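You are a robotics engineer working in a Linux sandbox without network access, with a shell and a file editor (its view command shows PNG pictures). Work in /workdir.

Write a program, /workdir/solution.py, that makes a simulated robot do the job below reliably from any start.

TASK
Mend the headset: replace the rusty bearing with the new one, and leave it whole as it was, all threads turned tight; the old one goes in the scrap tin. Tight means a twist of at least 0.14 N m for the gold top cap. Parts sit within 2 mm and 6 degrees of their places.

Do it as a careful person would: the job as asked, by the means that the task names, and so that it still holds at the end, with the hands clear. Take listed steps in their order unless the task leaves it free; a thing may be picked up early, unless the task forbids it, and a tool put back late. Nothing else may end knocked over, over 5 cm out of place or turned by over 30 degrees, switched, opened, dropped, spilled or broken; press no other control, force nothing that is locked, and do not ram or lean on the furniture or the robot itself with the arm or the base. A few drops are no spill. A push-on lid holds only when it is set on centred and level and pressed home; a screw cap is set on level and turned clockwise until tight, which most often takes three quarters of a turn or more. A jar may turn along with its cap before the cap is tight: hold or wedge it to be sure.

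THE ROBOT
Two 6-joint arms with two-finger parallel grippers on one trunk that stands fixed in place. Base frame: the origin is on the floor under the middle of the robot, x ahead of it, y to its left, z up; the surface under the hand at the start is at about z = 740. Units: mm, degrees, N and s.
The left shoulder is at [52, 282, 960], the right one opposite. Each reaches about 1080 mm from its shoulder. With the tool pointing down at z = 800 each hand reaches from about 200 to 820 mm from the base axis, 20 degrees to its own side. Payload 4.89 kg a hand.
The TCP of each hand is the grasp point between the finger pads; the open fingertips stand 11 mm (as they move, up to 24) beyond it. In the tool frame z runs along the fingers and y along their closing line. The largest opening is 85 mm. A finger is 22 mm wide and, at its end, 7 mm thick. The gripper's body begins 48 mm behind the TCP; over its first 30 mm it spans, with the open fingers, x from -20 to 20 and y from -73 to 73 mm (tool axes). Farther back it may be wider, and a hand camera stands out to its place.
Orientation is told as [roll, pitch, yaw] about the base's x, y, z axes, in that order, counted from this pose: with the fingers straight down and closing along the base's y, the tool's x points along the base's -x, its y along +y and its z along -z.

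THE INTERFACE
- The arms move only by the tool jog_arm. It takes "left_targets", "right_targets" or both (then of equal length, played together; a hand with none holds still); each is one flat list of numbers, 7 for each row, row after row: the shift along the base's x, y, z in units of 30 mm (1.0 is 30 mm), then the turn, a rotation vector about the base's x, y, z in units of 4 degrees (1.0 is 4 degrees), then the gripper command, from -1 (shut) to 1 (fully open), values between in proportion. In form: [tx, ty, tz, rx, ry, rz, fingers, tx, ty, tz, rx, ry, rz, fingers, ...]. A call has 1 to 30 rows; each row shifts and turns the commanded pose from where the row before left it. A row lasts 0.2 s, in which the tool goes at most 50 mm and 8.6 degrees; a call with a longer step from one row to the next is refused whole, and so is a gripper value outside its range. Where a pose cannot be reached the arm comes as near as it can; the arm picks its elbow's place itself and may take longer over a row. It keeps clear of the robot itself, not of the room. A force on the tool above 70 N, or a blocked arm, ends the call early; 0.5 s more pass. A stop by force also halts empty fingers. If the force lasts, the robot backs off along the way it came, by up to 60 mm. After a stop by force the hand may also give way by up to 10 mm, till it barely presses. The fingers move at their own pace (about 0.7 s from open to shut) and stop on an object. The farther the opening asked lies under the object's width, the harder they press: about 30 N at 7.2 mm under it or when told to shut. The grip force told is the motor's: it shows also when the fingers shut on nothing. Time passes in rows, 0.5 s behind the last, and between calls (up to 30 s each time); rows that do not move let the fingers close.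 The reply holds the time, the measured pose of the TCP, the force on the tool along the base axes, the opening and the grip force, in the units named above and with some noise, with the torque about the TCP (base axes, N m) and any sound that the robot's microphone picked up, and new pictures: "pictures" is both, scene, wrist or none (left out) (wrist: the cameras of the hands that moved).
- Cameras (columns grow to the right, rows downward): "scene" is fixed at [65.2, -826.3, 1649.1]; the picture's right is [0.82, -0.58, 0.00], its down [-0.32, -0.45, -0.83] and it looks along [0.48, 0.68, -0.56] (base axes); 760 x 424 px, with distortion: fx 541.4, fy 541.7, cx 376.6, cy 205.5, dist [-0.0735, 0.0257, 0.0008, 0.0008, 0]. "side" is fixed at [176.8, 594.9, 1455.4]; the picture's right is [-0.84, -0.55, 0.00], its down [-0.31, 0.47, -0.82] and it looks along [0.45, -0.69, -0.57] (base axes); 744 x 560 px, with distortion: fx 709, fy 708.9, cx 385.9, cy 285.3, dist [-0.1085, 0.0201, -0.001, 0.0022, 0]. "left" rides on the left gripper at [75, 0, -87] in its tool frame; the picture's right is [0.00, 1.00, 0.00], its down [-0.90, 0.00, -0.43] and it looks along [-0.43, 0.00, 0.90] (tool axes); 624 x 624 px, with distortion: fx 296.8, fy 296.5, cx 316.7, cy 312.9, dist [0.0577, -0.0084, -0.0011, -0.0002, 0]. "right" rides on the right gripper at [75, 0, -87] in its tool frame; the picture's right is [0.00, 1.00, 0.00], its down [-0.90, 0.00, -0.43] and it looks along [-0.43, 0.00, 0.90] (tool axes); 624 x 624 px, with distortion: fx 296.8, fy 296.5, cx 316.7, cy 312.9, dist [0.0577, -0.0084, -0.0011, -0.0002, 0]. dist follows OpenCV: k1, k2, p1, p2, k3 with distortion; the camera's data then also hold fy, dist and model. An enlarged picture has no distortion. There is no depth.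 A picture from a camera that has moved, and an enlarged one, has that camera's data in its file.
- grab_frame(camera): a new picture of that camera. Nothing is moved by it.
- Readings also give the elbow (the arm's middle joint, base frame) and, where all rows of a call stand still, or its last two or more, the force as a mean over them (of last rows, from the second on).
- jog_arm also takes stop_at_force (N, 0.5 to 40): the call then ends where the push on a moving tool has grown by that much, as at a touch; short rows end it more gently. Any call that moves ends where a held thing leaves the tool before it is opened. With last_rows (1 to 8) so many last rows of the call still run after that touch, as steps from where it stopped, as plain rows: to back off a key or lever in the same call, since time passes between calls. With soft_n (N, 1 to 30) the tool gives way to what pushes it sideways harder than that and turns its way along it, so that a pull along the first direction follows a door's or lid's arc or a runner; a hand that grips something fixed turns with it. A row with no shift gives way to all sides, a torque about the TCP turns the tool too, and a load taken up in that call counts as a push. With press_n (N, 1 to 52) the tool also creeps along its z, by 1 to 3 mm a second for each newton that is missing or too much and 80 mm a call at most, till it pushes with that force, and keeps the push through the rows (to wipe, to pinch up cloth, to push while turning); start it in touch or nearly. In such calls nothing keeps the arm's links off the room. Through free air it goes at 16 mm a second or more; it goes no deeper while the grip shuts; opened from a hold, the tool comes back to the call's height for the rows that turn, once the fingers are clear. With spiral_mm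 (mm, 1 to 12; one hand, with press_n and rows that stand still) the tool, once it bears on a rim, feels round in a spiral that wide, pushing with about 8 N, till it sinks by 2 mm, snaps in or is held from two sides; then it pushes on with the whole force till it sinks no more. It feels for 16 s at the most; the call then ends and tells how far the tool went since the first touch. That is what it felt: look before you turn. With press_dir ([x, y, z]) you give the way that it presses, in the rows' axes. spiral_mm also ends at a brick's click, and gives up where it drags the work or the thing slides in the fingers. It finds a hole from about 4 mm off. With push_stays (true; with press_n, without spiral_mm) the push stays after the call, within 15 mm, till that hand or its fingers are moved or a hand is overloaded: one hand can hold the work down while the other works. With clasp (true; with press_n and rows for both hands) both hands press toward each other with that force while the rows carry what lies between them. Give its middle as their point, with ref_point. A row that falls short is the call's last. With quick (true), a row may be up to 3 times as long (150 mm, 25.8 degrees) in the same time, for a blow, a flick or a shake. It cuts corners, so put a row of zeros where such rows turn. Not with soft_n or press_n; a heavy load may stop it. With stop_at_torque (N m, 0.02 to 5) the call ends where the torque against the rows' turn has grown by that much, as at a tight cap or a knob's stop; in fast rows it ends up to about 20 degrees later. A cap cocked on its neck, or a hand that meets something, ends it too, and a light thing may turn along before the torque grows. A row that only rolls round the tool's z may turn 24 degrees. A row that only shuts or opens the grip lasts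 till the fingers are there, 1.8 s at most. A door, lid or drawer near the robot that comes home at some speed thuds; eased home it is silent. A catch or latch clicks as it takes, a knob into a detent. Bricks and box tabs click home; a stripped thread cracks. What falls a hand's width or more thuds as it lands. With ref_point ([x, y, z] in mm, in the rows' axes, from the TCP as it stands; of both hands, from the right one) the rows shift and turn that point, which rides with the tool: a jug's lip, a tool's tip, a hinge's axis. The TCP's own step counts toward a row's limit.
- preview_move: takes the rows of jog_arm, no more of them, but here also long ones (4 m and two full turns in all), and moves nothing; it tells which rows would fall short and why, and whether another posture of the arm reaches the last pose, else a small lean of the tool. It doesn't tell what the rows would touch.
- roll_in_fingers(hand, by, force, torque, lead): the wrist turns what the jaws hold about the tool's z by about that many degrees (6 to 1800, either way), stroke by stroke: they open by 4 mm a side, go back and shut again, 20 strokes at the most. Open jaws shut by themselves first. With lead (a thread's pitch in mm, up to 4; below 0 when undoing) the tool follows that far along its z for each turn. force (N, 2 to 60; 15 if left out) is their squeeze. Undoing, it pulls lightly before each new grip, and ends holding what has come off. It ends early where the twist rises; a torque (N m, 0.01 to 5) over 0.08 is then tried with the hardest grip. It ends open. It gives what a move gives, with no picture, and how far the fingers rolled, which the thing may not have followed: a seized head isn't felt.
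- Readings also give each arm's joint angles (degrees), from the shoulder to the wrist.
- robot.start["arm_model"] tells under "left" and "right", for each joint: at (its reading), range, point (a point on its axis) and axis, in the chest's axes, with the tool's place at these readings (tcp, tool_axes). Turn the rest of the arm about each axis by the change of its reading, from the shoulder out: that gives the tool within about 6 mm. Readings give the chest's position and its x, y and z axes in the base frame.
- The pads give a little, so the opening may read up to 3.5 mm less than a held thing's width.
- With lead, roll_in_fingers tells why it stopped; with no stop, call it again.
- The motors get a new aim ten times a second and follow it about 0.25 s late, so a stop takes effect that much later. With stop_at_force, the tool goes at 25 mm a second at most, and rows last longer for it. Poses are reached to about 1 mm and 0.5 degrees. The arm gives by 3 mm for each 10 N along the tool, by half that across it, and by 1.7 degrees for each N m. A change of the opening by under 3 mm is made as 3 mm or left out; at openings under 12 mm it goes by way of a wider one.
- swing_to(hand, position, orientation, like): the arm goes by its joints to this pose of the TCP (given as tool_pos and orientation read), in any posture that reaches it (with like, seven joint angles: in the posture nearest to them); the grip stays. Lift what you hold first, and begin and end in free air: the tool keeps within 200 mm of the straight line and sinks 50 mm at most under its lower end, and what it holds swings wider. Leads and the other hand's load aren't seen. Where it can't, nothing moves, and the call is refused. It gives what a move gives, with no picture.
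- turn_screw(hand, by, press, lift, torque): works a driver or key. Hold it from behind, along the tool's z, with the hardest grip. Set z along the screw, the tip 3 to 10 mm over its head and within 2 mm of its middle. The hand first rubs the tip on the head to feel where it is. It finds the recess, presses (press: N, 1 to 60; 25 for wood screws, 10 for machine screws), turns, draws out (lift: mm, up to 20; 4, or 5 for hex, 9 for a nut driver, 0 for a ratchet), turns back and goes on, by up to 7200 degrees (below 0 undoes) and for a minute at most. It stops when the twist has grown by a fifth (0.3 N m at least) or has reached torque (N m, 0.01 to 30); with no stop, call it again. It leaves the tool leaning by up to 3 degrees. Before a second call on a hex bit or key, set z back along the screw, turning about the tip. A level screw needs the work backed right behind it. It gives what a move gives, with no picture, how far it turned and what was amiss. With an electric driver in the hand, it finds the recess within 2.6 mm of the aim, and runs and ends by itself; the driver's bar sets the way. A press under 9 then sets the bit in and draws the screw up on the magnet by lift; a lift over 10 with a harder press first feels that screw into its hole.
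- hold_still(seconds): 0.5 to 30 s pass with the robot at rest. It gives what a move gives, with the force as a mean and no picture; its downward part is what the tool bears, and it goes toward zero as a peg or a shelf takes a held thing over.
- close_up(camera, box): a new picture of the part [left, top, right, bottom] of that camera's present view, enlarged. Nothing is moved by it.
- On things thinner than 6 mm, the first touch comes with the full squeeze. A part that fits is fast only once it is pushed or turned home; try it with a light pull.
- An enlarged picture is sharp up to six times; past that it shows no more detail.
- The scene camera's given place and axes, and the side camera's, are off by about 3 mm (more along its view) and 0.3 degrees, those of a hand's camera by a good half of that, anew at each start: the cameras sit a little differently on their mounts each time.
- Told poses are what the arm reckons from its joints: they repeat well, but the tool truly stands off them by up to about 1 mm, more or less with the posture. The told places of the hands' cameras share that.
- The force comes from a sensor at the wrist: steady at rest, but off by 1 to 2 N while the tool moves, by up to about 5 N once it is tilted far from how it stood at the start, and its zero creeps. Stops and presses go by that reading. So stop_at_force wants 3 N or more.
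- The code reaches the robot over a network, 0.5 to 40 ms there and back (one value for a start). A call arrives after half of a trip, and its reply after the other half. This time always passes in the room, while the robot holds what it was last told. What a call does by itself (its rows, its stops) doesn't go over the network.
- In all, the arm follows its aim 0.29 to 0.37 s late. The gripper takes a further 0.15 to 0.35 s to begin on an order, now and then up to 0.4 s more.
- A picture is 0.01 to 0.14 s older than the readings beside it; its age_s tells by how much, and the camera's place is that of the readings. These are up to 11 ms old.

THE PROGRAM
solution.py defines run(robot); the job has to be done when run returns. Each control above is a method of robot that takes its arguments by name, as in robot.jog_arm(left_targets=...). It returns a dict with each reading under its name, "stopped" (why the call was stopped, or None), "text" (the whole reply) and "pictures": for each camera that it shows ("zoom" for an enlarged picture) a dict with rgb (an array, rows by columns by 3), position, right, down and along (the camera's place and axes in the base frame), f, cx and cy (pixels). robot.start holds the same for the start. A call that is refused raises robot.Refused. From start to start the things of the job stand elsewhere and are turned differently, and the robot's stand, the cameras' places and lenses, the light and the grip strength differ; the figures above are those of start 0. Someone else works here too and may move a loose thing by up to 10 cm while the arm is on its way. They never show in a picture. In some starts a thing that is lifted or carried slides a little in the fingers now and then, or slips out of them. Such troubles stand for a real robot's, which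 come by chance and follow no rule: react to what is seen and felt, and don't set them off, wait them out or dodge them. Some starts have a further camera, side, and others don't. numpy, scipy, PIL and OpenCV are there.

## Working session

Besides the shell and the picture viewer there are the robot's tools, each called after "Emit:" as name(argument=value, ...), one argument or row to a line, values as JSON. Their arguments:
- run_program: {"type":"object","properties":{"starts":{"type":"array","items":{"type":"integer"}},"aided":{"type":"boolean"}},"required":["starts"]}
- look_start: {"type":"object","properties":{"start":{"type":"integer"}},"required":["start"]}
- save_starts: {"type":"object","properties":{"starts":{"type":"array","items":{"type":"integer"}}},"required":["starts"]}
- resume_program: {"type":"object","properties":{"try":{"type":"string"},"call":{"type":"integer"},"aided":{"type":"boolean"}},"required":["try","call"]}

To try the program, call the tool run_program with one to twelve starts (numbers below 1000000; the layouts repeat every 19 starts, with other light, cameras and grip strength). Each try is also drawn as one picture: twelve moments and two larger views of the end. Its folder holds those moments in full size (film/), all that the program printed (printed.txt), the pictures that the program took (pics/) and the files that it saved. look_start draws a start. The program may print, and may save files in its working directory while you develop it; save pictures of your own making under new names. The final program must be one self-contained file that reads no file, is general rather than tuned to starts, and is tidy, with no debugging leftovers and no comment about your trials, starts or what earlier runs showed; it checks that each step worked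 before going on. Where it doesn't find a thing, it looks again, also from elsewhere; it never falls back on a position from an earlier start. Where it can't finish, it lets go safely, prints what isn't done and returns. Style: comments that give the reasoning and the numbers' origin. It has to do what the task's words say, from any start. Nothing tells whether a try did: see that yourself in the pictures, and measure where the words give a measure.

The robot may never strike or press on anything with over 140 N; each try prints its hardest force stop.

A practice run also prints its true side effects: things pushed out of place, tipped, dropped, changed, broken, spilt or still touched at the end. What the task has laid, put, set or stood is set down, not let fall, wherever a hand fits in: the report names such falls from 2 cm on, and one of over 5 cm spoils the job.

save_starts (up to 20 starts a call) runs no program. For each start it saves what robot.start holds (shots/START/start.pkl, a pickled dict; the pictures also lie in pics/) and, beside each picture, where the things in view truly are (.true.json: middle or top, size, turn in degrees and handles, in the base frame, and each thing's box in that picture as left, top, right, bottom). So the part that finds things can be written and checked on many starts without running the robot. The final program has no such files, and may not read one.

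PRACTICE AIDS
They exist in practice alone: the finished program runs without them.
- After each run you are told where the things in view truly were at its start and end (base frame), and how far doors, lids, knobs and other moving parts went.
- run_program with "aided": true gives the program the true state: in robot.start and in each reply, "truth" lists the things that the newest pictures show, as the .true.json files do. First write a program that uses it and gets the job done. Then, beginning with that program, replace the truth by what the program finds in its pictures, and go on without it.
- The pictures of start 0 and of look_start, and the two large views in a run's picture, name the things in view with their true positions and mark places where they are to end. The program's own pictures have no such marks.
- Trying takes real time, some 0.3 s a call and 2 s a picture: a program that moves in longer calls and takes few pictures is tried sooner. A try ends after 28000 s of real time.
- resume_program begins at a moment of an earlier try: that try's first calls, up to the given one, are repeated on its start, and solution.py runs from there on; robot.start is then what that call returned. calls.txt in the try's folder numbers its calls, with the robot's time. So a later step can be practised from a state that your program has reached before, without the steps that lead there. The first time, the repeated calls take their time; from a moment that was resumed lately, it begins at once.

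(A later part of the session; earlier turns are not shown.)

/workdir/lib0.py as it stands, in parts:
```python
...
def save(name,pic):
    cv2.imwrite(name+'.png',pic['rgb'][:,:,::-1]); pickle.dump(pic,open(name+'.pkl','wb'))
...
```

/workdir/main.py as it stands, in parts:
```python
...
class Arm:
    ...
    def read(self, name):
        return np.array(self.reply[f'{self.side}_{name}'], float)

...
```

View /workdir/v/s1011.png

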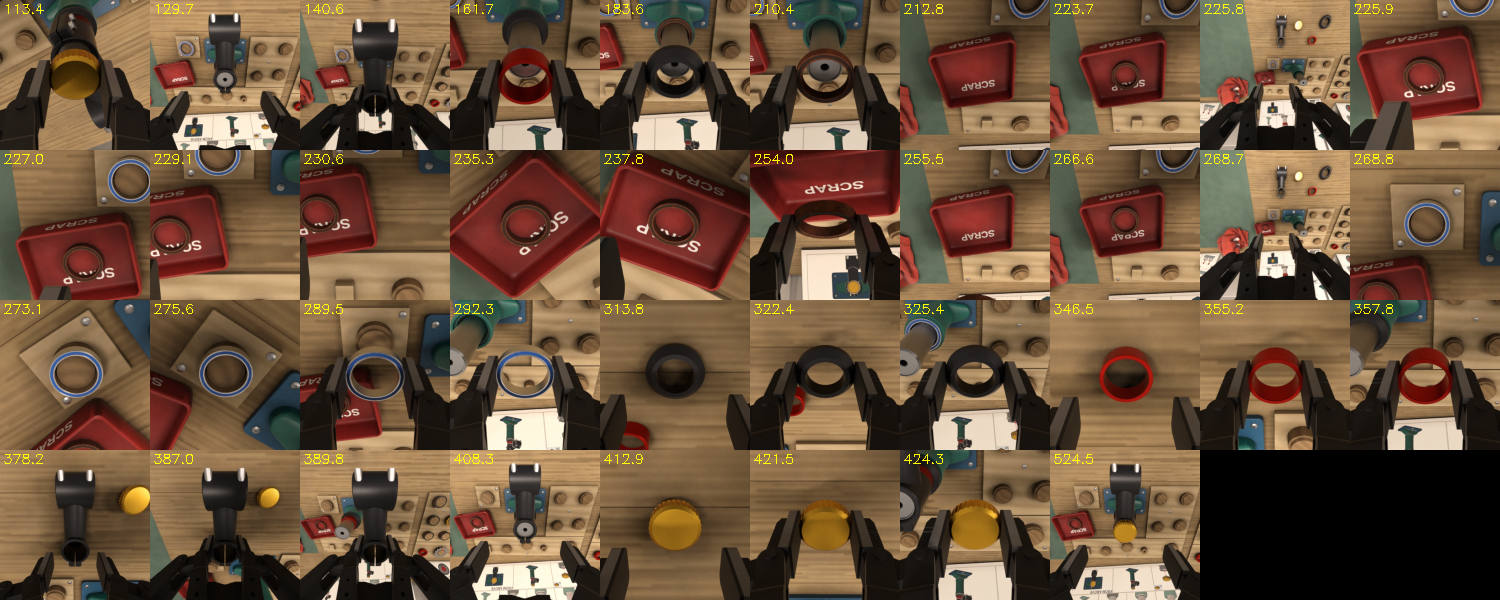

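View /workdir/v/s1012.png

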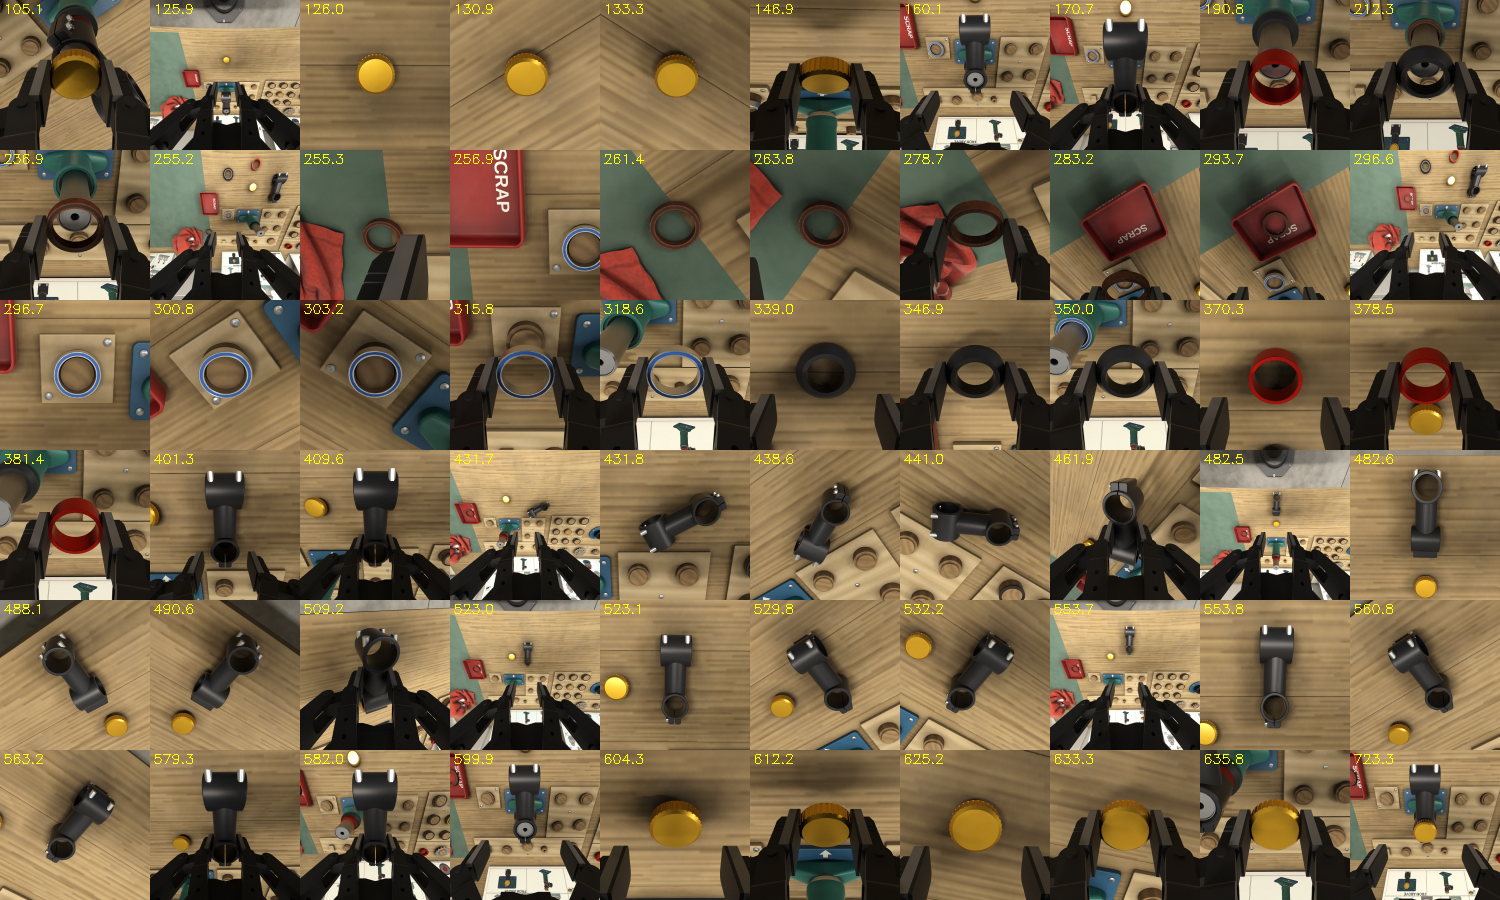

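View /workdir/v/s1013.png

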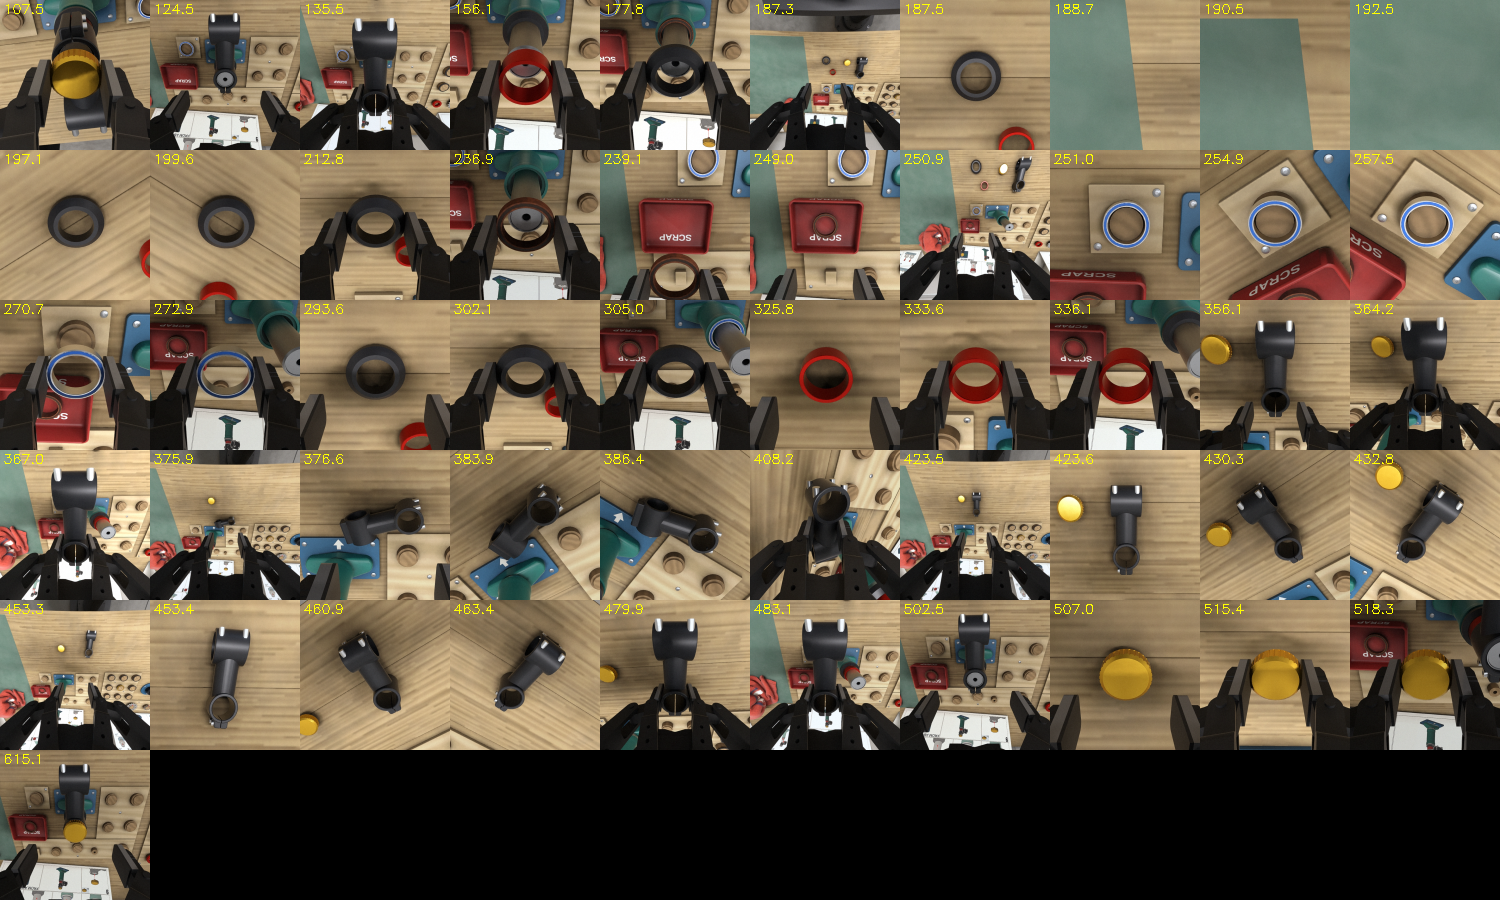

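```bash
cd /workdir && md5sum solution.py main.py main_v9.py && python3 -c "import ast;ast.parse(open('solution.py').read());print('ok')" && grep -nE "truth|open\(|pickle|imwrite|\.save\(" solution.py; wc -l solution.py; ls -d */ | tail -20; find . -maxdepth 3 -type d -name "*1016*"
```

```text
b460d3a8a65a1ee0c734f2ecaa7d089c  solution.py
b460d3a8a65a1ee0c734f2ecaa7d089c  main.py
b460d3a8a65a1ee0c734f2ecaa7d089c  main_v9.py
ok
1301 solution.py
__pycache__/
pics/
runs/
shots/
start0/
v/
./runs/034_start1016
```

```bash
cd /workdir/runs/034_start1016 && ls && cat printed.txt | head -40 && ls pics | head -100 && grep -n "" calls.txt | awk 'NR>=1' | cut -c1-160 | sed -n 1,260p | grep -nE " (2[3-9][0-9]|30[0-9])\.[0-9]" | head -70
```

```text
calls.txt
film
film.png
pics
printed.txt
solution.py
The headset is mended and the rusty bearing is in the tin.
000_left.json
000_left.png
000_right.json
000_right.png
000_scene.json
000_scene.png
000_side.json
000_side.png
002_left.json
002_left.png
006_zoom.json
006_zoom.png
007_left.json
007_left.png
009_left.json
009_left.png
010_zoom.json
010_zoom.png
013_left.json
013_left.png
014_zoom.json
014_zoom.png
016_zoom.json
016_zoom.png
019_zoom.json
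019_zoom.png
029_zoom.json
029_zoom.png
040_zoom.json
040_zoom.png
092_zoom.json
092_zoom.png
102_zoom.json
102_zoom.png
111_zoom.json
111_zoom.png
125_zoom.json
125_zoom.png
139_zoom.json
139_zoom.png
157_zoom.json
157_zoom.png
159_zoom.json
159_zoom.png
167_zoom.json
167_zoom.png
169_left.json
169_left.png
170_zoom.json
170_zoom.png
173_zoom.json
173_zoom.png
175_zoom.json
175_zoom.png
183_zoom.json
183_zoom.png
186_zoom.json
186_zoom.png
200_zoom.json
200_zoom.png
202_left.json
202_left.png
203_zoom.json
203_zoom.png
204_zoom.json
204_zoom.png
208_zoom.json
208_zoom.png
210_zoom.json
210_zoom.png
218_zoom.json
218_zoom.png
220_zoom.json
220_zoom.png
234_zoom.json
234_zoom.png
241_zoom.json
241_zoom.png
243_zoom.json
243_zoom.png
257_zoom.json
257_zoom.png
263_zoom.json
263_zoom.png
266_zoom.json
266_zoom.png
279_zoom.json
279_zoom.png
282_zoom.json
282_zoom.png
288_zoom.json
288_zoom.png
290_zoom.json
290_zoom.png
338_zoom.json
338_zoom.png
145:145:145 230.9 s jog_arm
146:146:146 230.9 s close_up
147:147:147 234.2 s jog_arm
148:148:148 236.7 s jog_arm
149:149:149 238.0 s jog_arm
150:150:150 240.9 s jog_arm
151:151:151 243.1 s jog_arm
152:152:152 244.6 s jog_arm
153:153:153 244.6 s close_up
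154:154:154 247.3 s jog_arm
155:155:155 247.4 s close_up
156:156:156 248.5 s jog_arm
157:157:157 250.4 s jog_arm
158:158:158 253.1 s jog_arm
159:159:159 256.5 s jog_arm
160:160:160 257.8 s jog_arm
161:161:161 258.7 s jog_arm
162:162:162 260.0 s jog_arm
163:163:163 261.1 s jog_arm
164:164:164 263.4 s jog_arm
165:165:165 264.3 s jog_arm
166:166:166 265.6 s jog_arm
167:167:167 268.7 s jog_arm
168:168:168 268.7 s close_up
169:169:169 270.9 s jog_arm
170:170:170 270.9 s grab_frame
171:171:171 271.0 s close_up
172:172:172 272.4 s close_up
173:173:173 275.8 s jog_arm
174:174:174 277.5 s jog_arm
175:175:175 277.5 s close_up
176:176:176 280.0 s jog_arm
177:177:177 280.0 s close_up
178:178:178 283.6 s jog_arm
179:179:179 286.5 s jog_arm
180:180:180 288.0 s jog_arm
181:181:181 290.5 s jog_arm
182:182:182 292.4 s jog_arm
183:183:183 293.9 s jog_arm
184:184:184 293.9 s close_up
185:185:185 297.1 s jog_arm
186:186:186 297.1 s close_up
187:187:187 298.3 s jog_arm
188:188:188 300.2 s jog_arm
189:189:189 303.1 s jog_arm
190:190:190 306.3 s jog_arm
191:191:191 307.6 s jog_arm
192:192:192 308.5 s jog_arm
193:193:193 309.8 s jog_arm
```

```bash
cd /workdir/runs/034_start1016 && python3 -c "
from PIL import Image, ImageDraw
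import json
n=['139_zoom','157_zoom','159_zoom','167_zoom','169_left','170_zoom','173_zoom','175_zoom','183_zoom','186_zoom','200_zoom','202_left']
W=Image.new('RGB',(4*380,3*380))
for i,k in enumerate(n):
    im=Image.open('pics/'+k+'.png').convert('RGB').resize((380,380))
    ImageDraw.Draw(im).text((5,5),k,fill=(255,255,0))
    W.paste(im,((i%4)*380,(i//4)*380))
W.save('/workdir/v/check1016.png')
"
```

```text
(no output)
```

View /workdir/v/check1016.png

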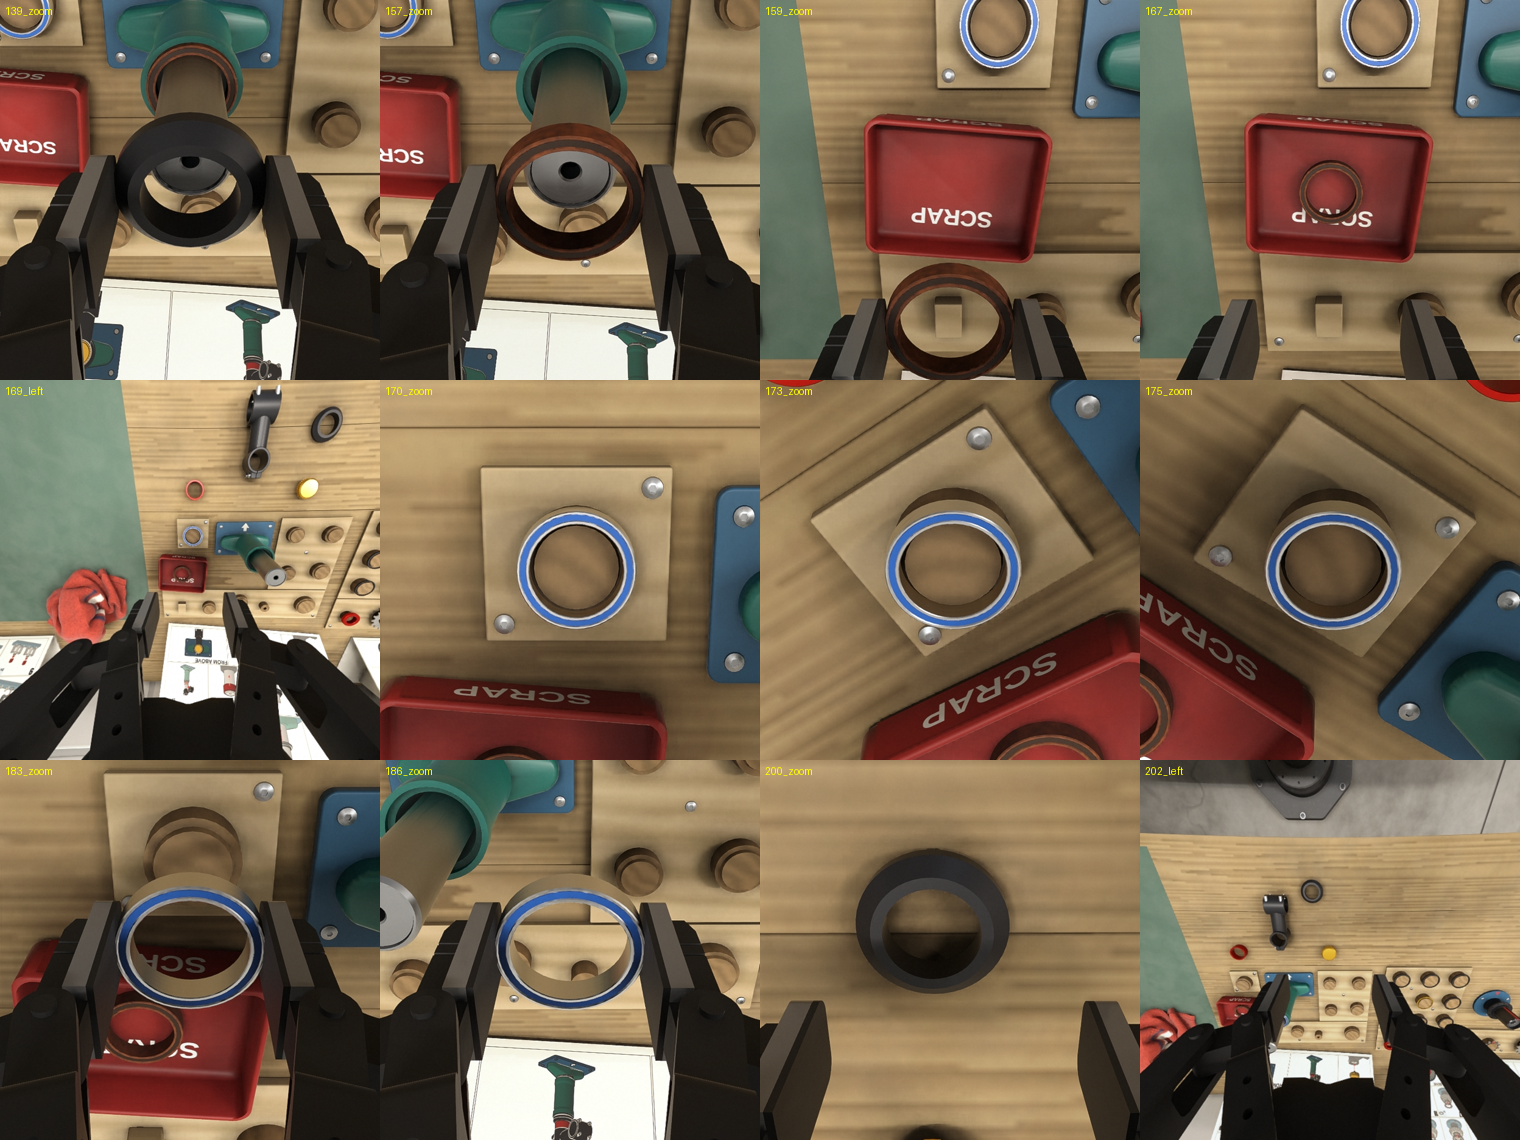

